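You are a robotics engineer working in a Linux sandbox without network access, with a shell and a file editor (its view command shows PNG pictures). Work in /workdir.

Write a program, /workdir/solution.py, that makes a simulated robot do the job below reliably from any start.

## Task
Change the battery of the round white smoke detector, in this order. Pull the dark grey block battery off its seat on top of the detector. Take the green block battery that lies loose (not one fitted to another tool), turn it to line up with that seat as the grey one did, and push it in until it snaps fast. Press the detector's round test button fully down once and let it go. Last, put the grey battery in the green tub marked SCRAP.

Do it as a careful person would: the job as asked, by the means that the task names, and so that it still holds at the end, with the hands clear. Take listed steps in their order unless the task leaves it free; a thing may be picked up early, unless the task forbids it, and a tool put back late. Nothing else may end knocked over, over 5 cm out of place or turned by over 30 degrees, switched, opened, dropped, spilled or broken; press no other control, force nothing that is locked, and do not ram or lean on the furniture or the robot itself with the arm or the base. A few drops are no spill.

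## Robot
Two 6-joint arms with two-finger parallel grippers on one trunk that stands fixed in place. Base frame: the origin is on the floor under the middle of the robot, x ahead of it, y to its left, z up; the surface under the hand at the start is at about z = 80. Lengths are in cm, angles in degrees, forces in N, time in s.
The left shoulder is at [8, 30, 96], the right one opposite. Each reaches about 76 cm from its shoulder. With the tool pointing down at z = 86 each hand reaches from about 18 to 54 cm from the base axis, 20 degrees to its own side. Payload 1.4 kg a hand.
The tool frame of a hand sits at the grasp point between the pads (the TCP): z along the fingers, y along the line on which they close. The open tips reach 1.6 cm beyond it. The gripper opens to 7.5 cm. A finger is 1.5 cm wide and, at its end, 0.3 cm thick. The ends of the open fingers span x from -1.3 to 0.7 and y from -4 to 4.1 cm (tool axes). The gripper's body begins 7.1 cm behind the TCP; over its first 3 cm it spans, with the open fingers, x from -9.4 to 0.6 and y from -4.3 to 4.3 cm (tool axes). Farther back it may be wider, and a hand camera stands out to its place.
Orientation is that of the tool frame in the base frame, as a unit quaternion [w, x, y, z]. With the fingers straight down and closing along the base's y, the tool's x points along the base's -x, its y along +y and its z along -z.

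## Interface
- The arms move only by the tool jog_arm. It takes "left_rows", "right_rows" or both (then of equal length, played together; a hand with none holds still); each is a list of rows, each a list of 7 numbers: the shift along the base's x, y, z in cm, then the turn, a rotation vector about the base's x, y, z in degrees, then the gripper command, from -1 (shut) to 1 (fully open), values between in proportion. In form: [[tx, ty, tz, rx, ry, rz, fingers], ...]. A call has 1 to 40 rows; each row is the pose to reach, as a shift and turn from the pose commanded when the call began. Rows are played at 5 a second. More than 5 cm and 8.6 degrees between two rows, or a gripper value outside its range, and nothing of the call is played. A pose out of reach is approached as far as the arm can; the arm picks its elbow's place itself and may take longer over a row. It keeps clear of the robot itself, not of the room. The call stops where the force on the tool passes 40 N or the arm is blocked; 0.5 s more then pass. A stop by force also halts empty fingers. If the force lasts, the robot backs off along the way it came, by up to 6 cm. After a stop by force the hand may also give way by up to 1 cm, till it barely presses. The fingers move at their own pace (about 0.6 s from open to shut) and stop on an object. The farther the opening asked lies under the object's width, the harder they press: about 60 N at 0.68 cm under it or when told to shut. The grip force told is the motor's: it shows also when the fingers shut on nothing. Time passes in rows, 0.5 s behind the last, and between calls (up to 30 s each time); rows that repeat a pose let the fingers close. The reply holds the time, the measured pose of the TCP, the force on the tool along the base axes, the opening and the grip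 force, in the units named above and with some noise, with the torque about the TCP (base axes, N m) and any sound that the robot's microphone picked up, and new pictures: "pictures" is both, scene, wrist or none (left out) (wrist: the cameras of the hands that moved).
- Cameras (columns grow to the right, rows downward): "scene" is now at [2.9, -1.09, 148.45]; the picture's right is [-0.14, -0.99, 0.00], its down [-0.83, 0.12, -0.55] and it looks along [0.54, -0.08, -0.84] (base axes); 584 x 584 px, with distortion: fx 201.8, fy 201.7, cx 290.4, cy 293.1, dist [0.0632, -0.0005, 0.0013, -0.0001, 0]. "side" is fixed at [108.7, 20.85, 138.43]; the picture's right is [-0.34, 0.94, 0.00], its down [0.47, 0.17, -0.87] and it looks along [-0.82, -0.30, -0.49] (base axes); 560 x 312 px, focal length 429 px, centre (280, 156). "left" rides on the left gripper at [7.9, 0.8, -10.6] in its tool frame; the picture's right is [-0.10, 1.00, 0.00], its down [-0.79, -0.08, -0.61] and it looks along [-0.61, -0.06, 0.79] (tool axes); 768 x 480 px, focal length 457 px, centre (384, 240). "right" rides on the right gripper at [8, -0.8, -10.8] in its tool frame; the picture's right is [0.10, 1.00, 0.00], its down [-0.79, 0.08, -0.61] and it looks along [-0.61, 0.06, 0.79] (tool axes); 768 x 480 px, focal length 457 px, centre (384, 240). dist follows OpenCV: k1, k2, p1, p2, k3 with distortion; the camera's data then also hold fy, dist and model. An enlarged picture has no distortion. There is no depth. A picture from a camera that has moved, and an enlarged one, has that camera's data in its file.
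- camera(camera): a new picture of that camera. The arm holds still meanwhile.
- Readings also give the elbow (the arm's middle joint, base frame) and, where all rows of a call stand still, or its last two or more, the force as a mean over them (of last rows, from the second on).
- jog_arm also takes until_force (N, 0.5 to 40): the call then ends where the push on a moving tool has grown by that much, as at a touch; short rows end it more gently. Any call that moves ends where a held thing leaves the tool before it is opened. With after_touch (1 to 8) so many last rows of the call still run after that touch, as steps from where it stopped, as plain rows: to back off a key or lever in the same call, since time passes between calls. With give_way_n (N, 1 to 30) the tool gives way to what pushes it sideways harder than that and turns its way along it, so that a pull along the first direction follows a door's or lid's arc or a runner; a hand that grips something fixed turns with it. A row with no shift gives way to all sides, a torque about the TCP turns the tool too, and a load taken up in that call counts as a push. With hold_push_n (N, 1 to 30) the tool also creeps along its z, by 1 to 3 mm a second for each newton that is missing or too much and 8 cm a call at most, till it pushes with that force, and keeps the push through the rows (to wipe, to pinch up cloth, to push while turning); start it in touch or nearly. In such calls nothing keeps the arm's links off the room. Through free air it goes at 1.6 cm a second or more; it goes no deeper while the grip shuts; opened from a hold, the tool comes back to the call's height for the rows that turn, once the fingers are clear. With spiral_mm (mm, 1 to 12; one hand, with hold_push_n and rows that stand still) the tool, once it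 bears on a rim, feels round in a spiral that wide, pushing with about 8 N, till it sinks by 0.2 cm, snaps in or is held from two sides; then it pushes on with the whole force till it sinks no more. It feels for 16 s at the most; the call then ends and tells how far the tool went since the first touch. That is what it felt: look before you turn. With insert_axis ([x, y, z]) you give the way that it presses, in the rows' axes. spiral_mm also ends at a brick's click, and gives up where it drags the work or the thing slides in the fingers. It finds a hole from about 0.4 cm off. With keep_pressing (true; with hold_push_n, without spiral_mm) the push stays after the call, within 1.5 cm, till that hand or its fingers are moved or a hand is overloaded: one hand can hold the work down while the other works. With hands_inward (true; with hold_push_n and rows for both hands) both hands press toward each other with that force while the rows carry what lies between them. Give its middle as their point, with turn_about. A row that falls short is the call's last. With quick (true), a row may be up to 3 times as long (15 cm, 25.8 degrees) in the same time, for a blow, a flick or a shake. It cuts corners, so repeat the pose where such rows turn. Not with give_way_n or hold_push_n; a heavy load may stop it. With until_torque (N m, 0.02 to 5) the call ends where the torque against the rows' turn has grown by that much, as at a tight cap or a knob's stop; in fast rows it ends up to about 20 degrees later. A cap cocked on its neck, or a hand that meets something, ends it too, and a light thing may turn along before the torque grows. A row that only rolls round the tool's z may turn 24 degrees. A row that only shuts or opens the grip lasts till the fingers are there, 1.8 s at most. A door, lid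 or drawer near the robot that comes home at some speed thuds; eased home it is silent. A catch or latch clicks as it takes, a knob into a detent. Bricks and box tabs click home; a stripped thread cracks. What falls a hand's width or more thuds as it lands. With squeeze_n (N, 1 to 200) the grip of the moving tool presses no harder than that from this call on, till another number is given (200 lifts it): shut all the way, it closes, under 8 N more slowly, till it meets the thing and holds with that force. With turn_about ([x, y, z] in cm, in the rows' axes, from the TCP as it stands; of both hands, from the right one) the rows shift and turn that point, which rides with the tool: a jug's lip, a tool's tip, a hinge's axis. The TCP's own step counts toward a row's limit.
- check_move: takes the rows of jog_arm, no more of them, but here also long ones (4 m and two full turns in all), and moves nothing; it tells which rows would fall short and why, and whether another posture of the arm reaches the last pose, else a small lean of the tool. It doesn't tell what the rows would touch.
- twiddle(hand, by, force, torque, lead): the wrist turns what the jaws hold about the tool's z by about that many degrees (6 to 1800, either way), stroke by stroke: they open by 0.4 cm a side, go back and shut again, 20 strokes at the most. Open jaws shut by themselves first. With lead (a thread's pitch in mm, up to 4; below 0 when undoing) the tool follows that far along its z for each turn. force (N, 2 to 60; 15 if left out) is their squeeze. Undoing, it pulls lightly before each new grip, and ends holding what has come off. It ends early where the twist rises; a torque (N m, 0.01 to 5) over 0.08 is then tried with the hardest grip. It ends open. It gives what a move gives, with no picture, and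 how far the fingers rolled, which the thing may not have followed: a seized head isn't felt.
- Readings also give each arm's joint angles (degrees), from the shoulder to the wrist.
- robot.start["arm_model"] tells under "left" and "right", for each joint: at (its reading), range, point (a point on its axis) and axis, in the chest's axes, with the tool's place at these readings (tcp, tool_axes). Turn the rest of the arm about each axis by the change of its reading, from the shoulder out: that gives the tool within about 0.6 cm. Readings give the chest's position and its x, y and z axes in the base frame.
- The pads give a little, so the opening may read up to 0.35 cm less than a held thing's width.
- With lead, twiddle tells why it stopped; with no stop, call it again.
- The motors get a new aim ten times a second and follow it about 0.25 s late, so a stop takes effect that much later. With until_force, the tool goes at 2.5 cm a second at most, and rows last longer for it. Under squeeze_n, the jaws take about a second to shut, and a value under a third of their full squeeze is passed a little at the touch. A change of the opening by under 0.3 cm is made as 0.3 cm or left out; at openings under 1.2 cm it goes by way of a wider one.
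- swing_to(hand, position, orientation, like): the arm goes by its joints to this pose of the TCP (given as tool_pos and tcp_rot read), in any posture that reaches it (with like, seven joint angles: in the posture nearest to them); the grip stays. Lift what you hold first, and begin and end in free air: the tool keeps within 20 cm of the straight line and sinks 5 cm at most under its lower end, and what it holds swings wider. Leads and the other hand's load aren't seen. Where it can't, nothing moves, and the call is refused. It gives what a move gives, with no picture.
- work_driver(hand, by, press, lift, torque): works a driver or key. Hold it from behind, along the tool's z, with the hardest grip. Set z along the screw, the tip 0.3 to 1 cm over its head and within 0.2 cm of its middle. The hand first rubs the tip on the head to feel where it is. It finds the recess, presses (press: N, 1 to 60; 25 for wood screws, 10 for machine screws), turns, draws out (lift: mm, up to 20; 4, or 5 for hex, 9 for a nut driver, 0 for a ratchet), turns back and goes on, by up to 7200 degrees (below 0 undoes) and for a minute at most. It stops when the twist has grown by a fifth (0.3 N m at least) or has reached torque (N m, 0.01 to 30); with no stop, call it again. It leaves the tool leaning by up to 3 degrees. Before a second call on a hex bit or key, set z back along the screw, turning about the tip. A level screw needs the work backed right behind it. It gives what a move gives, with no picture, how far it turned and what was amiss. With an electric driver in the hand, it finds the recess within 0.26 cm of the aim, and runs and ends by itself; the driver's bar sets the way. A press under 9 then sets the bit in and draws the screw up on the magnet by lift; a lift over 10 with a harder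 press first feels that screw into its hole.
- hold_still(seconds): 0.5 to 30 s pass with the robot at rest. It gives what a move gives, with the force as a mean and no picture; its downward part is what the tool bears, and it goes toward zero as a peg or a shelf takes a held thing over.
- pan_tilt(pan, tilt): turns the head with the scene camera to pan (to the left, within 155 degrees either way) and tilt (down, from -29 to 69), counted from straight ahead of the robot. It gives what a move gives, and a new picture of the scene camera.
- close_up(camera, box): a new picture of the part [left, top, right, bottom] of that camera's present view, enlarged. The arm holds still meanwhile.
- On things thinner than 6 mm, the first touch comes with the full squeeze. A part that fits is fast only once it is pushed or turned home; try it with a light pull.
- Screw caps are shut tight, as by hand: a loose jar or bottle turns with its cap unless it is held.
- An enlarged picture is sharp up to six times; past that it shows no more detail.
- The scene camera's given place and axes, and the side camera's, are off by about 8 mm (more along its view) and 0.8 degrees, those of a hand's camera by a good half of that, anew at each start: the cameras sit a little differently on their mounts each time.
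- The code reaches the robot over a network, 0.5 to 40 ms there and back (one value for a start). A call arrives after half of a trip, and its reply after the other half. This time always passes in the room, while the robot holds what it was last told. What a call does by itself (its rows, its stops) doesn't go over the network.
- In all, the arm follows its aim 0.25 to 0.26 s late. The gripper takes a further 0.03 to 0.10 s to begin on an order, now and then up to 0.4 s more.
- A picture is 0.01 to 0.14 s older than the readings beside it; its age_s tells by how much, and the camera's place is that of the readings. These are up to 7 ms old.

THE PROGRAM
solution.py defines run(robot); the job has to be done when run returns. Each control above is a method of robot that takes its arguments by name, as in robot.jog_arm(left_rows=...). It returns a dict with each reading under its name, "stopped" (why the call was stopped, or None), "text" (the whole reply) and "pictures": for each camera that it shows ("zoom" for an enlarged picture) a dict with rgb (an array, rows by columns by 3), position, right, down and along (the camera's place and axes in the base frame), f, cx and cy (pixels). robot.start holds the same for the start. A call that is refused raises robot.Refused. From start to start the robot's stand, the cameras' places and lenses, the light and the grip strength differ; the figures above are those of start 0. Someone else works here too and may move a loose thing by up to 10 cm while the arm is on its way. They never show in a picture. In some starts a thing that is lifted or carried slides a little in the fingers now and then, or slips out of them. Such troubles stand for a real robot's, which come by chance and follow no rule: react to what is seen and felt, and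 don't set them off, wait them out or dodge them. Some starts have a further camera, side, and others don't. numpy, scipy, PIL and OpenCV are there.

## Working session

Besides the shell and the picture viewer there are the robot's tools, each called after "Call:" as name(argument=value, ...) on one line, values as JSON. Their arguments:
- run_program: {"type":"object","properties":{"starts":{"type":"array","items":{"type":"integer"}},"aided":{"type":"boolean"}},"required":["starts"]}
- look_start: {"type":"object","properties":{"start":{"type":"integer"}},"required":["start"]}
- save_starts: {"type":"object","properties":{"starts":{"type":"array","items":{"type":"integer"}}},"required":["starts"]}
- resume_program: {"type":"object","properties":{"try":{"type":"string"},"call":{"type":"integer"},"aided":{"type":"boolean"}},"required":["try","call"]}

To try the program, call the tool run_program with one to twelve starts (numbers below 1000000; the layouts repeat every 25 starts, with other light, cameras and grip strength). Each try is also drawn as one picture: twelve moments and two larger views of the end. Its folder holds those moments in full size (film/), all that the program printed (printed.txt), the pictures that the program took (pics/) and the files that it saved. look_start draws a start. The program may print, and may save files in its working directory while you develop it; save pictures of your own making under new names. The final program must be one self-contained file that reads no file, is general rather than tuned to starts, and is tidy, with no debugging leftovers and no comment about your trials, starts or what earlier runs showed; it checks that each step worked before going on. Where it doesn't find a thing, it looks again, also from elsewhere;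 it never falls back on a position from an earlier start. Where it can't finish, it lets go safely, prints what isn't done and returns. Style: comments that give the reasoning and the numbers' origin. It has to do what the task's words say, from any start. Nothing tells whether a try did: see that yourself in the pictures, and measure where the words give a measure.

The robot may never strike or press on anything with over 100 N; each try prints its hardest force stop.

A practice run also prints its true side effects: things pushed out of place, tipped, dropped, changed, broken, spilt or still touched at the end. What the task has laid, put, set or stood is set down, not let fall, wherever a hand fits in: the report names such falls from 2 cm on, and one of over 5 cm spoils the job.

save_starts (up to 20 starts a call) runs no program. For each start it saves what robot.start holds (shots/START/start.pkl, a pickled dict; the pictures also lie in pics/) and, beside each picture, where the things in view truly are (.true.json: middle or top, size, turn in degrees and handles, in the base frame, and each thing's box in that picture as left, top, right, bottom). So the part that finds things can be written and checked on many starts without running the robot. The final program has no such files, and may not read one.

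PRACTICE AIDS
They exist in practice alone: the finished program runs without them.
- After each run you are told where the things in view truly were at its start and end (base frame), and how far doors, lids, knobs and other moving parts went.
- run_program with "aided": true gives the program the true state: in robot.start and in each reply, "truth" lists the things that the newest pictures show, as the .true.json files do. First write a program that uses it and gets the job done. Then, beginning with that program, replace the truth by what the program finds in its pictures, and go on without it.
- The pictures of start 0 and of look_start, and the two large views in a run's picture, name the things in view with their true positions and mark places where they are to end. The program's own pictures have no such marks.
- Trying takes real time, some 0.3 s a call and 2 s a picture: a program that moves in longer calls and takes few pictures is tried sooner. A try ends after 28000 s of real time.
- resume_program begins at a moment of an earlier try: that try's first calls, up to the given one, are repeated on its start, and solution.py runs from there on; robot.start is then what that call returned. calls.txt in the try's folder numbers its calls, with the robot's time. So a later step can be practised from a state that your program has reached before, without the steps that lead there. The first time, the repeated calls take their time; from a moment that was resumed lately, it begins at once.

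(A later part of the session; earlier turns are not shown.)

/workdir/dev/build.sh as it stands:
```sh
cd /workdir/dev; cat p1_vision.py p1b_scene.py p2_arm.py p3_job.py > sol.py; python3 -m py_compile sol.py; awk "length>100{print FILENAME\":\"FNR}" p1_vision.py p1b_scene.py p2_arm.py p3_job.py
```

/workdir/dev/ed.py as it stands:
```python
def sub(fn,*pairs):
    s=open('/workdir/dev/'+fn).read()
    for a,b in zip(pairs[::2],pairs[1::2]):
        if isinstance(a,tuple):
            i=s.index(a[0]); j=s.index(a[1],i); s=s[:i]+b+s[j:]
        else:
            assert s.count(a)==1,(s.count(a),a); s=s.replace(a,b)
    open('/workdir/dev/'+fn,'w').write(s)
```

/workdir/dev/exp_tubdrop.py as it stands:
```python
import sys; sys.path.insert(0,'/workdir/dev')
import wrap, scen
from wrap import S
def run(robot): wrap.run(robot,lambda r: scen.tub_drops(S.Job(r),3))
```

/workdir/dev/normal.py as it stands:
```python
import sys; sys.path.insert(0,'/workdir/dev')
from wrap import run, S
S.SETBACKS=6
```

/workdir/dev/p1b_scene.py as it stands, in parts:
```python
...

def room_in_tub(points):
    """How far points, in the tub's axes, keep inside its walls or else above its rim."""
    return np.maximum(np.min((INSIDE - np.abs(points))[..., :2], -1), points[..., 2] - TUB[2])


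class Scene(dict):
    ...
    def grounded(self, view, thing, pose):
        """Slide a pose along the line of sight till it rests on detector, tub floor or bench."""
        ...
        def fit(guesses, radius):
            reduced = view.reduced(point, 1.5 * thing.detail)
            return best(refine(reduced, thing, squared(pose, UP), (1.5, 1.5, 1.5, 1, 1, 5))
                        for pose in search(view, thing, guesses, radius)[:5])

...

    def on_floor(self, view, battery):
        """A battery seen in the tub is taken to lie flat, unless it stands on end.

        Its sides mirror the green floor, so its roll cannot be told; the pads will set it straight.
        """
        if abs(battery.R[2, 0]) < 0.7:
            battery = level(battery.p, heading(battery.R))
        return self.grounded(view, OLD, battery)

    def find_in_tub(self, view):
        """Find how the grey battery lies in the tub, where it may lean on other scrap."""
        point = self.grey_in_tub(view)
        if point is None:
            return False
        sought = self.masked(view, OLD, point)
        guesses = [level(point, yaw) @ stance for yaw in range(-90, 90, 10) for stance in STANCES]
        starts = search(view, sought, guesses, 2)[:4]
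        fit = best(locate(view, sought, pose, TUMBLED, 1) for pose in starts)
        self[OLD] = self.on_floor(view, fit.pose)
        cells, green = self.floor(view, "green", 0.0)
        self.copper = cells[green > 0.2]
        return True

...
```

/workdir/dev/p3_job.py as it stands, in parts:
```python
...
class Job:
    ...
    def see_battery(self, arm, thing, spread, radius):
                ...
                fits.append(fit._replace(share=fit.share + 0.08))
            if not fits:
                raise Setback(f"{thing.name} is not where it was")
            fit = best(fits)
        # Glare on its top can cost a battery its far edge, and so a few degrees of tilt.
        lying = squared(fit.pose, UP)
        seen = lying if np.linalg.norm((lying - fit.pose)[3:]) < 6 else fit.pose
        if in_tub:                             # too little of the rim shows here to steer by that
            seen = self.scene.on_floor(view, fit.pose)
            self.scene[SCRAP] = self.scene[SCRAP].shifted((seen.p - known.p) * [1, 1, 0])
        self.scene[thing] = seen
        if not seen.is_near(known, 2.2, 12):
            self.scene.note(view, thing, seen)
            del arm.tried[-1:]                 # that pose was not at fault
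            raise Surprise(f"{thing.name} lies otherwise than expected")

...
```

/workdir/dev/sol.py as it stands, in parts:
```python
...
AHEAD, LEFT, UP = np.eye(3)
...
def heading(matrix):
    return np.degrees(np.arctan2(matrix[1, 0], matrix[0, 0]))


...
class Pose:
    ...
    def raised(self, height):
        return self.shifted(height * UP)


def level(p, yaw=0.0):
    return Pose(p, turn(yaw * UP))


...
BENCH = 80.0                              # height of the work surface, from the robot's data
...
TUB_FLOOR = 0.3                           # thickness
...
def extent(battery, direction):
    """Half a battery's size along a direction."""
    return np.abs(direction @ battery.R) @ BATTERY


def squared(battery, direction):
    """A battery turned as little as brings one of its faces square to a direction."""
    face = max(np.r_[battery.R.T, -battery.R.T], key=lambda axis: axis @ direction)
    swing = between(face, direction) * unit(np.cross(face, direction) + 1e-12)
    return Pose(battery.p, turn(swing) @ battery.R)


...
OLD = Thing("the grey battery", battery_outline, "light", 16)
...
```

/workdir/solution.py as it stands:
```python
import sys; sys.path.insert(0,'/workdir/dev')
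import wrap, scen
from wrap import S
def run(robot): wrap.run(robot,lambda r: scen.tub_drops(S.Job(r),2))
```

Call:
run_program(starts=[113,114,129,130], aided=true)

```text
start 113: the program ran to its end; ended at 309 s after 211 calls; force stops 0; side effects: old cell was dropped, not set down; grey block battery was let fall 9 cm into its place; picture: runs/071_start113/film.png
truly, at the start (base frame, cm): smoke detector middle [50.0, 0.0, 81.5], turned 0.0 degrees; smoke detector test button middle [50.0, -2.2, 83.4], slid to -0.0 (shut 0.0, open 0.4); grey block battery middle [50.0, 2.0, 83.9], turned 0.0 degrees; green offcut tub middle [52.0, -28.0, 83.5], turned -90.0 degrees; pipe offcut middle [49.2, -31.0, 81.1], turned -81.0 degrees; pipe offcut middle [49.2, -24.0, 81.1], turned -90.0 degrees; pipe offcut middle [52.2, -30.9, 81.1], turned -63.0 degrees; pipe offcut middle [52.2, -23.9, 81.1], turned -72.0 degrees; pipe offcut middle [55.2, -23.9, 81.1], turned -54.0 degrees; green block battery middle [50.0, 13.0, 80.8], turned 0.0 degrees; fixing batten middle [68.0, 27.0, 82.2], turned -90.0 degrees; skirting sample middle [67.5, -26.0, 85.9], turned -90.0 degrees; oak moulding middle [67.0, -49.0, 84.0], turned -90.0 degrees; stud offcut middle [68.0, 2.0, 83.1], turned -90.0 degrees; fluted dowel middle [81.0, -30.0, 85.2], slid to 0.0 (shut 0.0, open 2.5); claw hammer middle [80.8, 21.3, 81.6], turned -90.0 degrees
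truly, at the end (base frame, cm): smoke detector middle [50.1, 0.1, 81.5], turned 0.0 degrees; smoke detector test button middle [50.1, -2.1, 83.4], slid to -0.0 (shut 0.0, open 0.4); grey block battery middle [55.2, -26.8, 81.2], turned -2.0 degrees; green offcut tub middle [52.1, -27.0, 83.5], turned -91.0 degrees; pipe offcut middle [47.6, -30.3, 81.2], turned -78.0 degrees; pipe offcut middle [50.2, -32.4, 81.2], turned -62.0 degrees; pipe offcut middle [49.0, -27.3, 81.2], turned -87.0 degrees; pipe offcut middle [54.0, -22.1, 81.2], turned -82.0 degrees; pipe offcut middle [56.8, -22.1, 81.2], turned -57.0 degrees; green block battery middle [50.0, 13.0, 80.8], turned 0.0 degrees; oak moulding middle [67.0, -49.0, 84.0], turned -90.0 degrees; middle screw head middle [68.0, 27.0, 86.6], turned to -0.0 degrees (shut 0.0, open 360.0); middle screw middle [68.0, 27.0, 85.3], slid to -0.0 (shut 0.0, open 2.2); fixing batten middle [68.0, 27.0, 82.2], turned -90.0 degrees; skirting sample middle [67.5, -26.0, 85.9], turned -90.0 degrees
truly, parts that move: smoke detector test button slides from 0 (shut) to 4 (open) mm: -0 at the start, -0 to -0 on the way, -0 at the end; fluted dowel slides from 0 (shut) to 25 (open) mm: 0 at the start, 0 to 0 on the way, 0 at the end; left screw head turns from 0 (shut) to 360 (open) degrees: -0 at the start, -0 to -0 on the way, -0 at the end; middle screw head turns from 0 (shut) to 360 (open) degrees: -0 at the start, -0 to -0 on the way, -0 at the end; sunk screw head turns from 0 (shut) to 360 (open) degrees: -0 at the start, -0 to -0 on the way, -0 at the end; middle screw slides from 0 (shut) to 22 (open) mm: -0 at the start, -0 to -0 on the way, -0 at the end; proud nail slides from 0 (shut) to 16 (open) mm: 0 at the start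, 0 to 0 on the way, 0 at the end; left screw slides from 0 (shut) to 22 (open) mm: -0 at the start, -0 to -0 on the way, -0 at the end
--- DROPPED at 2.1 0.0 [53.4, -27.9, 81.2] y-4.0 t0
setback: the grey battery slipped out of the right hand
--- OK [55.3, -29.2, 81.2] y-90.0 t0
--- DROPPED at -2.2 8.3 [49.3, -20.1, 81.9] y7.0 t17
--- OK [55.2, -26.8, 81.2] y-2.0 t0

start 114: the program ran to its end; ended at 176 s after 119 calls; force stops 0; side effects: old cell was dropped, not set down; grey block battery was let fall 9 cm into its place; picture: runs/071_start114/film.png
truly, at the start (base frame, cm): smoke detector middle [45.0, 5.0, 81.5], turned 0.0 degrees; smoke detector test button middle [45.0, 2.8, 83.4], slid to -0.0 (shut 0.0, open 0.4); grey block battery middle [45.0, 7.0, 83.9], turned 0.0 degrees; green offcut tub middle [47.0, -23.0, 83.5], turned -90.0 degrees; green block battery middle [45.0, 18.0, 80.8], turned 0.0 degrees; pipe offcut middle [44.2, -26.0, 81.1], turned -81.0 degrees; pipe offcut middle [47.2, -25.9, 81.1], turned -63.0 degrees; pipe offcut middle [44.2, -19.0, 81.1], turned -90.0 degrees; pipe offcut middle [47.2, -18.9, 81.1], turned -72.0 degrees; pipe offcut middle [50.2, -18.9, 81.1], turned -54.0 degrees; fixing batten middle [63.0, 32.0, 82.2], turned -90.0 degrees; sunk screw head middle [63.0, 22.0, 84.4], turned to -0.0 degrees (shut 0.0, open 360.0); proud nail middle [63.0, 7.0, 87.3], slid to 0.0 (shut 0.0, open 1.6); stud offcut middle [63.0, 7.0, 83.1], turned -90.0 degrees; skirting sample middle [62.5, -21.0, 85.9], turned -90.0 degrees; oak moulding middle [62.0, -44.0, 84.0], turned -90.0 degrees
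truly, at the end (base frame, cm): smoke detector middle [45.1, 5.2, 81.5], turned 0.0 degrees; smoke detector test button middle [45.1, 3.0, 83.4], slid to -0.0 (shut 0.0, open 0.4); grey block battery middle [45.3, -14.3, 81.7], turned 1.0 degrees; green offcut tub middle [47.0, -23.0, 83.5], turned -90.0 degrees; pipe offcut middle [44.2, -19.0, 81.1], turned -90.0 degrees; pipe offcut middle [47.2, -18.9, 81.2], turned -72.0 degrees; pipe offcut middle [50.2, -18.9, 81.2], turned -54.0 degrees; pipe offcut middle [44.2, -26.0, 81.2], turned -81.0 degrees; pipe offcut middle [47.2, -25.9, 81.2], turned -63.0 degrees; skirting sample middle [62.5, -21.0, 85.9], turned -90.0 degrees; proud nail middle [63.0, 7.0, 87.3], slid to 0.0 (shut 0.0, open 1.6); stud offcut middle [63.0, 7.0, 83.1], turned -90.0 degrees; green block battery middle [45.0, 18.0, 80.8], turned 0.0 degrees; dark floorboard offcut middle [75.0, -7.0, 81.1], turned -90.0 degrees; middle screw head middle [63.0, 32.0, 86.6], turned to -0.0 degrees (shut 0.0, open 360.0); middle screw middle [63.0, 32.0, 85.3], slid to -0.0 (shut 0.0, open 2.2)
truly, parts that move: smoke detector test button slides from 0 (shut) to 4 (open) mm: -0 at the start, -0 to -0 on the way, -0 at the end; sunk screw head turns from 0 (shut) to 360 (open) degrees: -0 at the start, -0 to -0 on the way, -0 at the end; proud nail slides from 0 (shut) to 16 (open) mm: 0 at the start, 0 to 0 on the way, 0 at the end; glue gun trigger slides from 0 (shut) to 12 (open) mm: -0 at the start, -0 to -0 on the way, -0 at the end; glue gun switch turns from -8 (shut) to 8 (open) degrees: -8 at the start, -8 to -8 on the way, -8 at the end; left screw head turns from 0 (shut) to 360 (open) degrees: -0 at the start, -0 to -0 on the way, -0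 at the end; middle screw head turns from 0 (shut) to 360 (open) degrees: -0 at the start, -0 to -0 on the way, -0 at the end; middle screw slides from 0 (shut) to 22 (open) mm: -0 at the start, -0 to -0 on the way, -0 at the end
--- DROPPED at -2.3 8.4 [45.3, -14.3, 81.7] y1.0 t90
setback: the grey battery lies otherwise than expected
setback: the grey battery is not where it was
setback: the grey battery lies otherwise than expected
setback: the grey battery lies otherwise than expected
setback: the grey battery lies otherwise than expected
setback: the grey battery lies otherwise than expected
setback: the grey battery lies otherwise than expected
setback: the grey battery lies otherwise than expected
GAVE UP

start 129: the program ran to its end; ended at 318 s after 216 calls; force stops 0; side effects: none; picture: runs/071_start129/film.png
truly, at the start (base frame, cm): smoke detector middle [50.0, 10.0, 81.5], turned 0.0 degrees; smoke detector test button middle [50.0, 7.8, 83.4], slid to -0.0 (shut 0.0, open 0.4); grey block battery middle [50.0, 12.0, 83.9], turned 0.0 degrees; green offcut tub middle [52.0, -18.0, 83.5], turned -90.0 degrees; green block battery middle [50.0, 23.0, 80.8], turned 0.0 degrees; pipe offcut middle [49.2, -21.0, 81.1], turned -81.0 degrees; pipe offcut middle [52.2, -20.9, 81.1], turned -63.0 degrees; pipe offcut middle [49.2, -14.0, 81.1], turned -90.0 degrees; pipe offcut middle [52.2, -13.9, 81.1], turned -72.0 degrees; pipe offcut middle [55.2, -13.9, 81.1], turned -54.0 degrees; oak moulding middle [67.0, -39.0, 84.0], turned -90.0 degrees; fixing batten middle [68.0, 37.0, 82.2], turned -90.0 degrees; skirting sample middle [67.5, -16.0, 85.9], turned -90.0 degrees; stud offcut middle [68.0, 12.0, 83.1], turned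 -90.0 degrees; claw hammer middle [80.8, 31.3, 81.6], turned -90.0 degrees; fluted dowel middle [81.0, -20.0, 85.2], slid to 0.0 (shut 0.0, open 2.5)
truly, at the end (base frame, cm): smoke detector middle [50.1, 10.1, 81.5], turned 0.0 degrees; smoke detector test button middle [50.1, 7.9, 83.4], slid to -0.0 (shut 0.0, open 0.4); grey block battery middle [55.5, -21.1, 81.2], turned -1.0 degrees; green offcut tub middle [52.1, -16.5, 83.5], turned -92.0 degrees; green block battery middle [50.0, 23.0, 80.8], turned 0.0 degrees; pipe offcut middle [49.1, -21.9, 81.1], turned -86.0 degrees; pipe offcut middle [51.4, -20.9, 81.1], turned -63.0 degrees; pipe offcut middle [47.2, -17.1, 81.2], turned -79.0 degrees; middle screw head middle [68.0, 37.0, 86.6], turned to -0.0 degrees (shut 0.0, open 360.0); middle screw middle [68.0, 37.0, 85.3], slid to -0.0 (shut 0.0, open 2.2); pipe offcut middle [53.1, -16.4, 81.2], turned -76.0 degrees; oak moulding middle [67.0, -39.0, 84.0], turned -90.0 degrees; fixing batten middle [68.0, 37.0, 82.2], turned -90.0 degrees; sunk screw head middle [68.0, 27.0, 84.4], turned to -0.0 degrees (shut 0.0, open 360.0); pipe offcut middle [56.3, -12.4, 81.2], turned -77.0 degrees; glue gun trigger middle [74.1, -55.4, 88.5], slid to -0.0 (shut 0.0, open 1.2)
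truly, parts that move: smoke detector test button slides from 0 (shut) to 4 (open) mm: -0 at the start, -0 to -0 on the way, -0 at the end; fluted dowel slides from 0 (shut) to 25 (open) mm: 0 at the start, 0 to 0 on the way, 0 at the end; glue gun trigger slides from 0 (shut) to 12 (open) mm: -0 at the start, -0 to -0 on the way, -0 at the end; middle screw head turns from 0 (shut) to 360 (open) degrees: -0 at the start, -0 to -0 on the way, -0 at the end; left screw head turns from 0 (shut) to 360 (open) degrees: -0 at the start, -0 to -0 on the way, -0 at the end; sunk screw head turns from 0 (shut) to 360 (open) degrees: -0 at the start, -0 to -0 on the way, -0 at the end; middle screw slides from 0 (shut) to 22 (open) mm: -0 at the start, -0 to -0 on the way, -0 at the end; proud nail slides from 0 (shut) to 16 (open) mm: 0 at the start, 0 to 0 on the way, 0 at the end
--- DROPPED at -2.5 9.1 [49.4, -9.7, 81.2] y1.0 t0
--- OK [55.1, -20.7, 82.1] y-2.0 t19
--- DROPPED at -0.3 3.4 [51.4, -11.9, 81.2] y3.0 t0
setback: the grey battery is not where it was
--- OK [55.5, -21.1, 81.2] y-1.0 t0

start 130: the program ran to its end; ended at 303 s after 212 calls; force stops 0; side effects: old cell was dropped, not set down; grey block battery was let fall 6 cm into its place; picture: runs/071_start130/film.png
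truly, at the start (base frame, cm): smoke detector middle [50.0, 0.0, 81.5], turned 0.0 degrees; smoke detector test button middle [50.0, -2.2, 83.4], slid to -0.0 (shut 0.0, open 0.4); grey block battery middle [50.0, 2.0, 83.9], turned 0.0 degrees; green offcut tub middle [52.0, -28.0, 83.5], turned -90.0 degrees; pipe offcut middle [49.2, -31.0, 81.1], turned -81.0 degrees; pipe offcut middle [49.2, -24.0, 81.1], turned -90.0 degrees; pipe offcut middle [52.2, -30.9, 81.1], turned -63.0 degrees; pipe offcut middle [52.2, -23.9, 81.1], turned -72.0 degrees; pipe offcut middle [55.2, -23.9, 81.1], turned -54.0 degrees; green block battery middle [50.0, 13.0, 80.8], turned 0.0 degrees; fixing batten middle [68.0, 27.0, 82.2], turned -90.0 degrees; skirting sample middle [67.5, -26.0, 85.9], turned -90.0 degrees; oak moulding middle [67.0, -49.0, 84.0], turned -90.0 degrees; stud offcut middle [68.0, 2.0, 83.1], turned -90.0 degrees; fluted dowel middle [81.0, -30.0, 85.2], slid to 0.0 (shut 0.0, open 2.5); claw hammer middle [80.8, 21.3, 81.6], turned -90.0 degrees
truly, at the end (base frame, cm): smoke detector middle [50.0, 0.0, 81.5], turned 0.0 degrees; smoke detector test button middle [50.0, -2.2, 83.4], slid to -0.0 (shut 0.0, open 0.4); grey block battery middle [55.4, -28.5, 81.7], turned -179.0 degrees; green offcut tub middle [52.6, -27.9, 83.5], turned -88.0 degrees; pipe offcut middle [49.4, -31.1, 81.2], turned -72.0 degrees; pipe offcut middle [51.3, -30.8, 81.2], turned -63.0 degrees; pipe offcut middle [46.8, -24.2, 81.2], turned -88.0 degrees; pipe offcut middle [54.4, -23.8, 81.2], turned -81.0 degrees; pipe offcut middle [57.1, -22.4, 81.1], turned -52.0 degrees; green block battery middle [50.0, 13.0, 80.8], turned 0.0 degrees; oak moulding middle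 [67.0, -49.0, 84.0], turned -90.0 degrees; middle screw head middle [68.0, 27.0, 86.6], turned to -0.0 degrees (shut 0.0, open 360.0); middle screw middle [68.0, 27.0, 85.3], slid to -0.0 (shut 0.0, open 2.2); skirting sample middle [67.5, -26.0, 85.9], turned -90.0 degrees; fixing batten middle [68.0, 27.0, 82.2], turned -90.0 degrees
truly, parts that move: smoke detector test button slides from 0 (shut) to 4 (open) mm: -0 at the start, -0 to -0 on the way, -0 at the end; fluted dowel slides from 0 (shut) to 25 (open) mm: 0 at the start, 0 to 0 on the way, 0 at the end; left screw head turns from 0 (shut) to 360 (open) degrees: -0 at the start, -0 to -0 on the way, -0 at the end; middle screw head turns from 0 (shut) to 360 (open) degrees: -0 at the start, -0 to -0 on the way, -0 at the end; sunk screw head turns from 0 (shut) to 360 (open) degrees: -0 at the start, -0 to -0 on the way, -0 at the end; middle screw slides from 0 (shut) to 22 (open) mm: -0 at the start, -0 to -0 on the way, -0 at the end; proud nail slides from 0 (shut) to 16 (open) mm: 0 at the start, 0 to 0 on the way, 0 at the end; left screw slides from 0 (shut) to 22 (open) mm: -0 at the start, -0 to -0 on the way, -0 at the end
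--- DROPPED at 0.5 1.2 [53.8, -30.4, 82.0] y25.0 t159
--- OK [55.2, -28.0, 81.2] y1.0 t180
setback: the grey battery slipped out of the right hand
--- DROPPED at -1.6 6.8 [50.5, -22.2, 81.7] y107.0 t90
--- OK [55.4, -28.5, 81.7] y-179.0 t90
```

```bash
cd /workdir; cp dev/normal.py solution.py; grep -E "slipped|DROPPED|--- OK|thud" runs/071_start113/log.txt runs/071_start130/log.txt | cut -c1-150; grep -A3 -m1 slipped runs/071_start113/log.txt | cut -c1-150;  grep "find_in_tub" runs/071_start113/log.txt runs/071_start130/log.txt | cut -c1-150
```

```text
runs/071_start113/log.txt:[73 t103] >> --- DROPPED at 2.1 0.0 [53.4, -27.9, 81.2] y-4.0 t0
runs/071_start113/log.txt:[91 t131] >> setback: the grey battery slipped out of the right hand
runs/071_start113/log.txt:[132 t192] >> --- OK [55.3, -29.2, 81.2] y-90.0 t0
runs/071_start113/log.txt:[155 t228] >> --- DROPPED at -2.2 8.3 [49.3, -20.1, 81.9] y7.0 t17
runs/071_start113/log.txt:[211 t309] >> --- OK [55.2, -26.8, 81.2] y-2.0 t0
runs/071_start130/log.txt:[82 t112] >> --- DROPPED at 0.5 1.2 [53.8, -30.4, 82.0] y25.0 t159
runs/071_start130/log.txt:[127 t172] >> --- OK [55.2, -28.0, 81.2] y1.0 t180
runs/071_start130/log.txt:[144 t200] >> setback: the grey battery slipped out of the right hand
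runs/071_start130/log.txt:[167 t242] >> --- DROPPED at -1.6 6.8 [50.5, -22.2, 81.7] y107.0 t90
runs/071_start130/log.txt:[212 t303] >> --- OK [55.4, -28.5, 81.7] y-179.0 t90
[91 t131] >> setback: the grey battery slipped out of the right hand
[91 t131] let_go []
[91 t131] survey []
[93 t137]     parklag right 0.35
runs/071_start113/log.txt:[79 t110]     find_in_tub True [ 54.73 -27.12  81.15] [53.4, -27.9, 81.2] y-4.0 t0
runs/071_start113/log.txt:[99 t143]     find_in_tub True [ 54.04 -26.81  81.15] [52.8, -27.7, 81.2] y5.0 t0
runs/071_start113/log.txt:[138 t199]     find_in_tub True [ 56.53 -28.55  81.15] [55.3, -29.2, 81.2] y-90.0 t0
runs/071_start113/log.txt:[161 t236]     find_in_tub True [ 50.66 -18.95  81.15] [49.3, -20.1, 81.9] y7.0 t17
runs/071_start113/log.txt:[183 t269]     find_in_tub True [ 51.14 -22.08  81.15] [49.9, -23.2, 81.2] y4.0 t0
runs/071_start130/log.txt:[88 t119]     find_in_tub True [ 53.96 -31.5   81.15] [53.8, -30.4, 82.0] y25.0 t159
runs/071_start130/log.txt:[133 t179]     find_in_tub True [ 55.17 -28.54  81.15] [55.2, -28.0, 81.2] y1.0 t180
runs/071_start130/log.txt:[151 t212]     find_in_tub True [ 54.65 -28.65  81.15] [54.7, -28.1, 81.2] y1.0 t180
runs/071_start130/log.txt:[173 t249]     find_in_tub True [ 50.57 -22.66  81.15] [50.5, -22.2, 81.7] y107.0 t90
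```

```bash
cd /workdir; awk 'NR>68' runs/071_start114/log.txt | grep -v -E "mount|above (grey|green|smoke)|parklag|oriented|let_go|PIPES|align|take " | cut -c1-170 | sed -n '1,50p'
```

```text
[78 t103] survey []
[81 t103]   above scrap tub 1.00/1.00 [ 48.66 -23.37  83.5 ] [ 0.   0.  -0.2] | true [47.0, -23.0, 83.5] y-90.0 t0 o017
[82 t103] peer_into_tub []
[84 t109]   locate scrap tub 1.00/0.41 [ 48.21 -20.96  83.89] [ 2.4 -0.1 -0.6] d [-0.4  2.4  0.4  2.4 -0.1 -0.4] | true [47.0, -23.0, 83.5] y-90.0 t0 o019
[84 t109]   locate grey battery 1.00/0.54 [ 46.5  -12.11  81.96] [89.3  1.6 -0.5] d [-0.1  0.1  0.9 -1.2  1.3  0.7] | true [45.3, -14.3, 81.7] y1.0 t90 o020
[84 t109]   locate grey battery 0.86/0.47 [ 46.4  -11.73  81.08] [1.3 0.1 0.6] d [-0.1  0.  -0.  -0.1 -0.1  0.6] | true [45.3, -14.3, 81.7] y1.0 t90 o021
[84 t109]   locate grey battery 0.81/0.57 [ 45.42 -12.09  81.14] [ 67.4  72.1 -70.4] d [ 0.1  0.   0.  -0.8  0.2 -8.8] | true [45.3, -14.3, 81.7] y1.0 t90 o022
[84 t109]   locate grey battery 0.81/0.57 [ 45.4  -12.05  81.14] [ 68.   73.1 -70.7] d [ 0.1 -0.1  0.1  0.3  0.7  0.8] | true [45.3, -14.3, 81.7] y1.0 t90 o023
[84 t109]     find_in_tub True [ 46.51 -12.14  81.15] [45.3, -14.3, 81.7] y1.0 t90
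[86 t114] scrap_old []
[86 t114] pick ['right', 'the grey battery', (0, -1, 40, 10)]
[89 t120]   locate grey battery 0.60/1.00 [ 46.6  -11.84  82.54] [-0.8  0.6  1.2] d [ 0.1  0.3  1.4 -0.8  0.6  0.6] | true [45.3, -14.3, 81.7] y1.0 t90 o025
[89 t120]   locate grey battery 0.74/1.00 [ 46.62 -11.88  82.61] [-4.2  0.7  1.1] d [ 0.1  0.3  1.5 -4.2  0.7  0.4] | true [45.3, -14.3, 81.7] y1.0 t90 o026
[89 t120]   locate grey battery 0.56/1.00 [ 46.71 -11.85  82.29] [85.8  0.9  0.2] d [ 0.2  0.3  1.1 -4.2  0.4  0.1] | true [45.3, -14.3, 81.7] y1.0 t90 o027
[89 t120]   locate grey battery 0.00/0.00 [ 49.6  -14.52  75.65] [  9.7  66.6 -18.3] d [  3.1  -2.4  -5.5  -5.6 -22.5 -19.5] | true [45.3, -14.3, 81.7] y1.0 t90 o028
[89 t120] >> setback: the grey battery lies otherwise than expected
[89 t120] scrap_old []
[89 t120] pick ['right', 'the grey battery', (0, -1, 40, 10)]
[92 t123]   locate grey battery 0.59/1.00 [45.83 -9.65 81.04] [0.1 0.2 1. ] d [-0.3 -0.7 -0.1  0.1  0.2 -0. ] | true [45.3, -14.3, 81.7] y1.0 t90 o029
[92 t123]   locate grey battery 0.55/1.00 [45.82 -9.63 81.03] [0.4 0.3 1.1] d [-0.4 -0.7 -0.1  0.4  0.3  0.1] | true [45.3, -14.3, 81.7] y1.0 t90 o030
[92 t123]   locate grey battery 0.62/1.00 [45.93 -9.6  80.81] [94.7 -5.5 -1.3] d [-0.2 -0.7 -0.3  4.8 -2.6 -5.3] | true [45.3, -14.3, 81.7] y1.0 t90 o031
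[92 t123]   locate grey battery 0.00/0.00 [ 46.19 -11.46  75.86] [  5.6  71.5 -13.5] d [  0.   -2.5  -5.3  -5.1 -18.1 -13.7] | true [45.3, -14.3, 81.7] y1.0 t90 o032
[92 t123] >> setback: the grey battery is not where it was
[92 t123] survey []
[96 t128]   above scrap tub 0.65/0.97 [ 48.66 -22.34  83.5 ] [ 0.   0.  -0.3] | true [47.0, -23.0, 83.5] y-90.0 t0 o034
[97 t128]   above scrap tub 1.00/1.00 [ 48.66 -23.37  83.5 ] [ 0.   0.  -0.2] | true [47.0, -23.0, 83.5] y-90.0 t0 o035
[98 t128] peer_into_tub []
[100 t136]   locate scrap tub 1.00/0.36 [ 48.26 -20.88  83.51] [ 0.5  0.1 -0.7] d [-0.4  2.5  0.   0.5  0.1 -0.5] | true [47.0, -23.0, 83.5] y-90.0 t0 o037
[100 t136]   locate grey battery 1.00/0.59 [ 46.57 -12.05  81.97] [90.4  1.7 -0.2] d [-0.   0.1  0.9 -0.1  1.4  1. ] | true [45.3, -14.3, 81.7] y1.0 t90 o038
[100 t136]   locate grey battery 1.00/0.50 [ 46.54 -11.61  81.77] [0.7 7.8 0.7] d [-0.1  0.   0.7 -0.8  8.1  0.8] | true [45.3, -14.3, 81.7] y1.0 t90 o039
[100 t136]   locate grey battery 1.00/0.59 [ 46.56 -12.04  81.95] [90.6  1.9 -0.3] d [-0.   0.1  0.8 -0.   1.7 -9. ] | true [45.3, -14.3, 81.7] y1.0 t90 o040
[100 t136]   locate grey battery 1.00/0.50 [ 46.54 -11.61  81.78] [1.1 7.9 0.8] d [ 0.   0.1  0.7 -1.   8.2 -9.1] | true [45.3, -14.3, 81.7] y1.0 t90 o041
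[100 t136]     find_in_tub True [ 46.59 -12.04  81.15] [45.3, -14.3, 81.7] y1.0 t90
[102 t140] scrap_old []
[102 t140] pick ['right', 'the grey battery', (0, -1, 40, 10)]
[105 t147]   locate grey battery 0.76/1.00 [ 46.68 -11.95  82.61] [-2.   0.3  0.1] d [ 0.1  0.1  1.5 -2.   0.3 -0.9] | true [45.3, -14.3, 81.7] y1.0 t90 o043
[105 t147]   locate grey battery 0.81/1.00 [ 46.7  -11.98  82.65] [-3.9  0.   0.2] d [ 0.1  0.1  1.5 -3.9 -0.  -0.8] | true [45.3, -14.3, 81.7] y1.0 t90 o044
[105 t147]   locate grey battery 0.59/1.00 [ 46.74 -11.77  82.25] [86.7 -1.2 -0.6] d [ 0.1  0.3  1.1 -3.3 -0.4 -2.1] | true [45.3, -14.3, 81.7] y1.0 t90 o045
[105 t147]   locate grey battery 0.00/0.00 [ 49.58 -14.38  75.62] [  9.3  66.8 -18. ] d [  3.   -2.3  -5.5  -5.6 -22.4 -19.3] | true [45.3, -14.3, 81.7] y1.0 t90 o046
[105 t147] >> setback: the grey battery lies otherwise than expected
[105 t147] scrap_old []
[105 t147] move_aside ['the grey battery']
[105 t147] pry_clear ['the grey battery']
[105 t147]     pry_plan y [0.01 0.95 0.31] z [ 0.18  0.3  -0.94]
[108 t153]   locate grey battery 0.51/0.83 [ 46.92 -12.06  81.56] [ 0.3 -0.4  0.6] d [ 0.7 -3.1  0.4  0.3 -0.4  0.5] | true [45.3, -14.3, 81.7] y1.0 t90 o047
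[108 t153]   locate grey battery 0.00/0.00 [45.09 -4.52 82.82] [  0.9 -28.3 -17.4] d [ -1.1   4.4   1.7   0.9 -28.3 -17.4] | true [45.3, -14.3, 81.7] y1.0 t90 o048
[108 t153]   locate grey battery 1.00/0.79 [ 46.75 -12.38  81.4 ] [99.1  3.8 -2.4] d [ 0.6 -3.4  0.3  9.2  3.9  0.8] | true [45.3, -14.3, 81.7] y1.0 t90 o049
[108 t153]   locate grey battery 0.00/0.00 [ 43.73 -11.34  78.36] [  0.6  74.5 -18.1] d [ -2.5  -2.4  -2.8 -11.6 -14.8 -12.4] | true [45.3, -14.3, 81.7] y1.0 t90 o050
[108 t153] >> setback: the grey battery lies otherwise than expected
[108 t153] scrap_old []
```

```bash
cd /workdir/dev; cat > /tmp/e.py <<'E'
from ed import sub
sub('p1b_scene.py','''    def on_floor(self, view, battery):
        """A battery seen in the tub is taken to lie flat, unless it stands on end.

        Its sides mirror the green floor, so its roll cannot be told; the pads will set it straight.
        """
        if abs(battery.R[2, 0]) < 0.7:
            battery = level(battery.p, heading(battery.R))
        return self.grounded(view, OLD, battery)

''','')
sub('p1b_scene.py','''def room_in_tub(points):''','''def on_floor(battery):
    """A battery seen in the tub is taken to lie flat on its floor, unless it stands on end.

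    Its sides mirror the green floor, so its roll cannot be told; the pads will set it straight.
    """
    on_end = abs(battery.R[2, 0]) > 0.7
    rest = squared(battery, UP) if on_end else level(battery.p, heading(battery.R))
    return rest.raised(BENCH + TUB_FLOOR + extent(rest, UP) - rest.p[2])


def room_in_tub(points):''')
sub('p1b_scene.py','self.on_floor(view, fit.pose)','on_floor(fit.pose)')
sub('p3_job.py','self.scene.on_floor(view, fit.pose)','on_floor(fit.pose)')
E
PYTHONPATH=. python3 /tmp/e.py; sh build.sh; grep -n "on_floor" *.py | grep -v "^sol" | cut -c1-120; cd ..; sed 's/,3))/,1))/' dev/exp_tubdrop.py > solution.py
```

```text
p1b_scene.py:50:def on_floor(battery):
p1b_scene.py:264:        self[OLD] = on_floor(fit.pose)
p3_job.py:200:            seen = on_floor(fit.pose)
```

Call:
run_program(starts=[114,131,132,133,134], aided=true)

```text
start 114: the program ran to its end; ended at 371 s after 248 calls; force stops 0; side effects: none; picture: runs/072_start114/film.png
truly, at the start (base frame, cm): smoke detector middle [45.0, 5.0, 81.5], turned 0.0 degrees; smoke detector test button middle [45.0, 2.8, 83.4], slid to -0.0 (shut 0.0, open 0.4); grey block battery middle [45.0, 7.0, 83.9], turned 0.0 degrees; green offcut tub middle [47.0, -23.0, 83.5], turned -90.0 degrees; green block battery middle [45.0, 18.0, 80.8], turned 0.0 degrees; pipe offcut middle [44.2, -26.0, 81.1], turned -81.0 degrees; pipe offcut middle [47.2, -25.9, 81.1], turned -63.0 degrees; pipe offcut middle [44.2, -19.0, 81.1], turned -90.0 degrees; pipe offcut middle [47.2, -18.9, 81.1], turned -72.0 degrees; pipe offcut middle [50.2, -18.9, 81.1], turned -54.0 degrees; fixing batten middle [63.0, 32.0, 82.2], turned -90.0 degrees; sunk screw head middle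 [63.0, 22.0, 84.4], turned to -0.0 degrees (shut 0.0, open 360.0); proud nail middle [63.0, 7.0, 87.3], slid to 0.0 (shut 0.0, open 1.6); stud offcut middle [63.0, 7.0, 83.1], turned -90.0 degrees; skirting sample middle [62.5, -21.0, 85.9], turned -90.0 degrees; oak moulding middle [62.0, -44.0, 84.0], turned -90.0 degrees
truly, at the end (base frame, cm): smoke detector middle [45.1, 5.2, 81.5], turned 0.0 degrees; smoke detector test button middle [45.1, 3.0, 83.4], slid to -0.0 (shut 0.0, open 0.4); grey block battery middle [51.4, -21.4, 81.7], turned 7.0 degrees; green offcut tub middle [48.2, -20.8, 83.5], turned -83.0 degrees; pipe offcut middle [44.7, -26.8, 81.2], turned -73.0 degrees; pipe offcut middle [47.5, -25.2, 81.2], turned -52.0 degrees; pipe offcut middle [43.5, -21.7, 81.2], turned -82.0 degrees; pipe offcut middle [47.3, -22.4, 81.2], turned -47.0 degrees; green block battery middle [45.0, 18.0, 80.8], turned 0.0 degrees; middle screw head middle [63.0, 32.0, 86.6], turned to -0.0 degrees (shut 0.0, open 360.0); oak moulding middle [62.0, -44.0, 84.0], turned -90.0 degrees; middle screw middle [63.0, 32.0, 85.3], slid to -0.0 (shut 0.0, open 2.2); pipe offcut middle [50.4, -17.5, 81.1], turned -48.0 degrees; fixing batten middle [63.0, 32.0, 82.2], turned -90.0 degrees; sunk screw head middle [63.0, 22.0, 84.4], turned to -0.0 degrees (shut 0.0, open 360.0); skirting sample middle [62.5, -21.0, 85.9], turned -90.0 degrees
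truly, parts that move: smoke detector test button slides from 0 (shut) to 4 (open) mm: -0 at the start, -0 to -0 on the way, -0 at the end; sunk screw head turns from 0 (shut) to 360 (open) degrees: -0 at the start, -0 to -0 on the way, -0 at the end; proud nail slides from 0 (shut) to 16 (open) mm: 0 at the start, 0 to 0 on the way, 0 at the end; glue gun trigger slides from 0 (shut) to 12 (open) mm: -0 at the start, -0 to -0 on the way, -0 at the end; glue gun switch turns from -8 (shut) to 8 (open) degrees: -8 at the start, -8 to -8 on the way, -8 at the end; left screw head turns from 0 (shut) to 360 (open) degrees: -0 at the start, -0 to -0 on the way, -0 at the end; middle screw head turns from 0 (shut) to 360 (open) degrees: -0 at the start, -0 to -0 on the way, -0 at the end; middle screw slides from 0 (shut) to 22 (open) mm: -0 at the start, -0 to -0 on the way, -0 at the end
--- DROPPED at -2.3 8.4 [45.1, -15.3, 81.9] y0.0 t41
setback: the grey battery is not where it was
setback: the grey battery is not where it was
setback: the grey battery lies otherwise than expected
setback: the grey battery is not where it was
setback: the right hand finds nothing to rest on
setback: the right hand does not get to its place
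setback: the right hand does not get to its place
--- OK [51.4, -21.4, 81.7] y7.0 t90

start 131: the program ran to its end; ended at 186 s after 135 calls; force stops 0; side effects: old cell was dropped, not set down; grey block battery was let fall 9 cm into its place; picture: runs/072_start131/film.png
truly, at the start (base frame, cm): smoke detector middle [45.0, 5.0, 81.5], turned 0.0 degrees; smoke detector test button middle [45.0, 2.8, 83.4], slid to -0.0 (shut 0.0, open 0.4); grey block battery middle [45.0, 7.0, 83.9], turned 0.0 degrees; green offcut tub middle [47.0, -23.0, 83.5], turned -90.0 degrees; green block battery middle [45.0, 18.0, 80.8], turned 0.0 degrees; pipe offcut middle [44.2, -26.0, 81.1], turned -81.0 degrees; pipe offcut middle [47.2, -25.9, 81.1], turned -63.0 degrees; pipe offcut middle [44.2, -19.0, 81.1], turned -90.0 degrees; pipe offcut middle [47.2, -18.9, 81.1], turned -72.0 degrees; pipe offcut middle [50.2, -18.9, 81.1], turned -54.0 degrees; fixing batten middle [63.0, 32.0, 82.2], turned -90.0 degrees; stud offcut middle [63.0, 7.0, 83.1], turned -90.0 degrees; skirting sample middle [62.5, -21.0, 85.9], turned -90.0 degrees; oak moulding middle [62.0, -44.0, 84.0], turned -90.0 degrees; claw hammer middle [75.8, 26.3, 81.6], turned -90.0 degrees; drill driver chuck middle [78.7, 41.0, 100.7], turned to -0.0 degrees (shut 0.0, open 360.0)
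truly, at the end (base frame, cm): smoke detector middle [45.0, 5.0, 81.5], turned 0.0 degrees; smoke detector test button middle [45.0, 2.8, 83.4], slid to -0.0 (shut 0.0, open 0.4); grey block battery middle [49.9, -24.1, 81.2], turned 90.0 degrees; green offcut tub middle [47.2, -23.0, 83.5], turned -90.0 degrees; pipe offcut middle [42.4, -28.2, 81.1], turned -61.0 degrees; pipe offcut middle [45.0, -28.0, 81.2], turned -55.0 degrees; pipe offcut middle [42.2, -18.5, 81.2], turned -102.0 degrees; green block battery middle [45.0, 18.0, 80.8], turned 0.0 degrees; pipe offcut middle [47.4, -18.9, 81.2], turned -58.0 degrees; pipe offcut middle [50.3, -18.9, 81.2], turned -55.0 degrees; middle screw head middle [63.0, 32.0, 86.6], turned to -0.0 degrees (shut 0.0, open 360.0); oak moulding middle [62.0, -44.0, 84.0], turned -90.0 degrees; middle screw middle [63.0, 32.0, 85.3], slid to -0.0 (shut 0.0, open 2.2); fixing batten middle [63.0, 32.0, 82.2], turned -90.0 degrees; sunk screw head middle [63.0, 22.0, 84.4], turned to -0.0 degrees (shut 0.0, open 360.0); skirting sample middle [62.5, -21.0, 85.9], turned -90.0 degrees
truly, parts that move: smoke detector test button slides from 0 (shut) to 4 (open) mm: -0 at the start, -0 to -0 on the way, -0 at the end; drill driver chuck turns from 0 (shut) to 360 (open) degrees: -0 at the start, -0 to -0 on the way, -0 at the end; glue gun trigger slides from 0 (shut) to 12 (open) mm: -0 at the start, -0 to -0 on the way, -0 at the end; glue gun switch turns from -8 (shut) to 8 (open) degrees: -8 at the start, -8 to -8 on the way, -8 at the end; left screw head turns from 0 (shut) to 360 (open) degrees: -0 at the start, -0 to -0 on the way, -0 at the end; middle screw head turns from 0 (shut) to 360 (open) degrees: -0 at the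 start, -0 to -0 on the way, -0 at the end; sunk screw head turns from 0 (shut) to 360 (open) degrees: -0 at the start, -0 to -0 on the way, -0 at the end; middle screw slides from 0 (shut) to 22 (open) mm: -0 at the start, -0 to -0 on the way, -0 at the end
--- DROPPED at 0.6 1.0 [44.6, -22.4, 82.1] y-131.0 t157
setback: the grey battery slipped out of the right hand
--- OK [49.9, -24.1, 81.2] y90.0 t180

start 132: the program ran to its end; ended at 178 s after 124 calls; force stops 0; side effects: none; picture: runs/072_start132/film.png
truly, at the start (base frame, cm): smoke detector middle [50.0, 5.0, 81.5], turned 0.0 degrees; smoke detector test button middle [50.0, 2.8, 83.4], slid to -0.0 (shut 0.0, open 0.4); grey block battery middle [50.0, 7.0, 83.9], turned 0.0 degrees; green offcut tub middle [52.0, -23.0, 83.5], turned -90.0 degrees; pipe offcut middle [49.2, -26.0, 81.1], turned -81.0 degrees; pipe offcut middle [52.2, -25.9, 81.1], turned -63.0 degrees; pipe offcut middle [49.2, -19.0, 81.1], turned -90.0 degrees; green block battery middle [50.0, 18.0, 80.8], turned 0.0 degrees; pipe offcut middle [52.2, -18.9, 81.1], turned -72.0 degrees; pipe offcut middle [55.2, -18.9, 81.1], turned -54.0 degrees; fixing batten middle [68.0, 32.0, 82.2], turned -90.0 degrees; skirting sample middle [67.5, -21.0, 85.9], turned -90.0 degrees; oak moulding middle [67.0, -44.0, 84.0], turned -90.0 degrees; stud offcut middle [68.0, 7.0, 83.1], turned -90.0 degrees; claw hammer middle [80.8, 26.3, 81.6], turned -90.0 degrees; fluted dowel middle [81.0, -25.0, 85.2], slid to 0.0 (shut 0.0, open 2.5)
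truly, at the end (base frame, cm): smoke detector middle [50.1, 5.0, 81.5], turned -1.0 degrees; smoke detector test button middle [50.1, 2.8, 83.4], slid to -0.0 (shut 0.0, open 0.4); grey block battery middle [55.4, -24.0, 81.7], turned 88.0 degrees; green offcut tub middle [51.4, -22.7, 83.5], turned -89.0 degrees; pipe offcut middle [48.8, -25.8, 81.2], turned -80.0 degrees; pipe offcut middle [51.7, -25.7, 81.1], turned -62.0 degrees; green block battery middle [50.0, 18.0, 80.8], turned 0.0 degrees; pipe offcut middle [48.7, -18.8, 81.2], turned -89.0 degrees; pipe offcut middle [51.6, -18.7, 81.2], turned -71.0 degrees; pipe offcut middle [54.6, -18.6, 81.2], turned -53.0 degrees; oak moulding middle [67.0, -44.0, 84.0], turned -90.0 degrees; middle screw head middle [68.0, 32.0, 86.6], turned to -0.0 degrees (shut 0.0, open 360.0); middle screw middle [68.0, 32.0, 85.3], slid to -0.0 (shut 0.0, open 2.2); fixing batten middle [68.0, 32.0, 82.2], turned -90.0 degrees; sunk screw head middle [68.0, 22.0, 84.4], turned to -0.0 degrees (shut 0.0, open 360.0)
truly, parts that move: smoke detector test button slides from 0 (shut) to 4 (open) mm: -0 at the start, -0 to -0 on the way, -0 at the end; fluted dowel slides from 0 (shut) to 25 (open) mm: 0 at the start, 0 to 0 on the way, 0 at the end; left screw head turns from 0 (shut) to 360 (open) degrees: -0 at the start, -0 to -0 on the way, -0 at the end; middle screw head turns from 0 (shut) to 360 (open) degrees: -0 at the start, -0 to -0 on the way, -0 at the end; sunk screw head turns from 0 (shut) to 360 (open) degrees: -0 at the start, -0 to -0 on the way, -0 at the end; left screw slides from 0 (shut) to 22 (open) mm: -0 at the start, -0 to -0 on the way, -0 at the end; middle screw slides from 0 (shut) to 22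 (open) mm: -0 at the start, -0 to -0 on the way, -0 at the end; proud nail slides from 0 (shut) to 16 (open) mm: 0 at the start, 0 to 0 on the way, 0 at the end
--- DROPPED at -1.7 7.0 [50.4, -14.9, 81.7] y-1.0 t90
setback: the grey battery is not where it was
--- OK [55.4, -24.0, 81.7] y88.0 t90

start 133: the program ran to its end; ended at 172 s after 131 calls; force stops 0; side effects: old cell was dropped, not set down; grey block battery was let fall 5 cm into its place; picture: runs/072_start133/film.png
truly, at the start (base frame, cm): smoke detector middle [50.0, 10.0, 81.5], turned 0.0 degrees; smoke detector test button middle [50.0, 7.8, 83.4], slid to -0.0 (shut 0.0, open 0.4); grey block battery middle [50.0, 12.0, 83.9], turned 0.0 degrees; green offcut tub middle [52.0, -18.0, 83.5], turned -90.0 degrees; pipe offcut middle [49.2, -21.0, 81.1], turned -81.0 degrees; green block battery middle [50.0, 23.0, 80.8], turned 0.0 degrees; pipe offcut middle [52.2, -20.9, 81.1], turned -63.0 degrees; pipe offcut middle [49.2, -14.0, 81.1], turned -90.0 degrees; pipe offcut middle [52.2, -13.9, 81.1], turned -72.0 degrees; pipe offcut middle [55.2, -13.9, 81.1], turned -54.0 degrees; sunk screw head middle [68.0, 27.0, 84.4], turned to -0.0 degrees (shut 0.0, open 360.0); oak moulding middle [67.0, -39.0, 84.0], turned -90.0 degrees; fixing batten middle [68.0, 37.0, 82.2], turned -90.0 degrees; skirting sample middle [67.5, -16.0, 85.9], turned -90.0 degrees; stud offcut middle [68.0, 12.0, 83.1], turned -90.0 degrees; claw hammer middle [80.8, 31.3, 81.6], turned -90.0 degrees
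truly, at the end (base frame, cm): smoke detector middle [50.1, 10.1, 81.5], turned -1.0 degrees; smoke detector test button middle [50.1, 7.9, 83.4], slid to -0.0 (shut 0.0, open 0.4); grey block battery middle [54.6, -18.3, 81.2], turned -2.0 degrees; green offcut tub middle [52.1, -18.0, 83.5], turned -90.0 degrees; pipe offcut middle [49.2, -21.0, 81.2], turned -81.0 degrees; pipe offcut middle [51.9, -21.1, 81.2], turned -62.0 degrees; green block battery middle [50.0, 23.0, 80.8], turned 0.0 degrees; pipe offcut middle [46.7, -14.0, 81.2], turned -90.0 degrees; pipe offcut middle [52.3, -13.8, 81.1], turned -71.0 degrees; middle screw head middle [68.0, 37.0, 86.6], turned to -0.0 degrees (shut 0.0, open 360.0); pipe offcut middle [55.2, -13.9, 81.2], turned -54.0 degrees; middle screw middle [68.0, 37.0, 85.3], slid to -0.0 (shut 0.0, open 2.2); oak moulding middle [67.0, -39.0, 84.0], turned -90.0 degrees; fixing batten middle [68.0, 37.0, 82.2], turned -90.0 degrees; sunk screw head middle [68.0, 27.0, 84.4], turned to -0.0 degrees (shut 0.0, open 360.0); skirting sample middle [67.5, -16.0, 85.9], turned -90.0 degrees
truly, parts that move: smoke detector test button slides from 0 (shut) to 4 (open) mm: -0 at the start, -0 to -0 on the way, -0 at the end; sunk screw head turns from 0 (shut) to 360 (open) degrees: -0 at the start, -0 to -0 on the way, -0 at the end; fluted dowel slides from 0 (shut) to 25 (open) mm: 0 at the start, 0 to 0 on the way, 0 at the end; middle screw head turns from 0 (shut) to 360 (open) degrees: -0 at the start, -0 to -0 on the way, -0 at the end; left screw head turns from 0 (shut) to 360 (open) degrees: -0 at the start, -0 to -0 on the way, -0 at the end; middle screw slides from 0 (shut) to 22 (open) mm: -0 at the start, -0 to -0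 on the way, -0 at the end; proud nail slides from 0 (shut) to 16 (open) mm: 0 at the start, 0 to 0 on the way, 0 at the end; left screw slides from 0 (shut) to 22 (open) mm: -0 at the start, -0 to -0 on the way, -0 at the end
--- DROPPED at 0.3 1.8 [50.7, -14.5, 82.1] y19.0 t25
setback: the grey battery lies otherwise than expected
--- OK [54.6, -18.3, 81.2] y-2.0 t0

start 134: the program ran to its end; ended at 236 s after 163 calls; force stops 0; side effects: none; picture: runs/072_start134/film.png
truly, at the start (base frame, cm): smoke detector middle [50.0, 0.0, 81.5], turned 0.0 degrees; smoke detector test button middle [50.0, -2.2, 83.4], slid to -0.0 (shut 0.0, open 0.4); grey block battery middle [50.0, 2.0, 83.9], turned 0.0 degrees; green offcut tub middle [52.0, -28.0, 83.5], turned -90.0 degrees; pipe offcut middle [49.2, -31.0, 81.1], turned -81.0 degrees; pipe offcut middle [49.2, -24.0, 81.1], turned -90.0 degrees; pipe offcut middle [52.2, -30.9, 81.1], turned -63.0 degrees; pipe offcut middle [52.2, -23.9, 81.1], turned -72.0 degrees; pipe offcut middle [55.2, -23.9, 81.1], turned -54.0 degrees; green block battery middle [50.0, 13.0, 80.8], turned 0.0 degrees; fixing batten middle [68.0, 27.0, 82.2], turned -90.0 degrees; skirting sample middle [67.5, -26.0, 85.9], turned -90.0 degrees; oak moulding middle [67.0, -49.0, 84.0], turned -90.0 degrees; proud nail middle [68.0, 2.0, 87.3], slid to 0.0 (shut 0.0, open 1.6); stud offcut middle [68.0, 2.0, 83.1], turned -90.0 degrees; fluted dowel middle [81.0, -30.0, 85.2], slid to 0.0 (shut 0.0, open 2.5)
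truly, at the end (base frame, cm): smoke detector middle [50.0, 0.0, 81.5], turned 0.0 degrees; smoke detector test button middle [50.0, -2.2, 83.4], slid to -0.0 (shut 0.0, open 0.4); grey block battery middle [54.3, -29.0, 81.7], turned 91.0 degrees; green offcut tub middle [52.0, -27.9, 83.5], turned -90.0 degrees; pipe offcut middle [49.2, -30.9, 81.2], turned -81.0 degrees; pipe offcut middle [52.2, -30.9, 81.2], turned -63.0 degrees; pipe offcut middle [48.7, -24.8, 81.2], turned -88.0 degrees; pipe offcut middle [51.3, -25.1, 81.2], turned -73.0 degrees; pipe offcut middle [55.6, -23.9, 81.1], turned -49.0 degrees; green block battery middle [50.0, 13.0, 80.8], turned 0.0 degrees; middle screw head middle [68.0, 27.0, 86.6], turned to -0.0 degrees (shut 0.0, open 360.0); oak moulding middle [67.0, -49.0, 84.0], turned -90.0 degrees; middle screw middle [68.0, 27.0, 85.3], slid to -0.0 (shut 0.0, open 2.2); fixing batten middle [68.0, 27.0, 82.2], turned -90.0 degrees; skirting sample middle [67.5, -26.0, 85.9], turned -90.0 degrees
truly, parts that move: smoke detector test button slides from 0 (shut) to 4 (open) mm: -0 at the start, -0 to -0 on the way, -0 at the end; proud nail slides from 0 (shut) to 16 (open) mm: 0 at the start, 0 to 0 on the way, 0 at the end; fluted dowel slides from 0 (shut) to 25 (open) mm: 0 at the start, 0 to 0 on the way, 0 at the end; left screw head turns from 0 (shut) to 360 (open) degrees: -0 at the start, -0 to -0 on the way, -0 at the end; middle screw head turns from 0 (shut) to 360 (open) degrees: -0 at the start, -0 to -0 on the way, -0 at the end; sunk screw head turns from 0 (shut) to 360 (open) degrees: -0 at the start, -0 to -0 on the way, -0 at the end; middle screw slides from 0 (shut) to 22 (open) mm: -0 at the start,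 -0 to -0 on the way, -0 at the end; left screw slides from 0 (shut) to 22 (open) mm: -0 at the start, -0 to -0 on the way, -0 at the end
--- DROPPED at -1.3 5.9 [50.1, -21.2, 81.9] y-3.0 t44
setback: the grey battery is not where it was
setback: the grey battery lies otherwise than expected
setback: the right arm does not reach that far
--- OK [54.3, -29.0, 81.7] y91.0 t90
```

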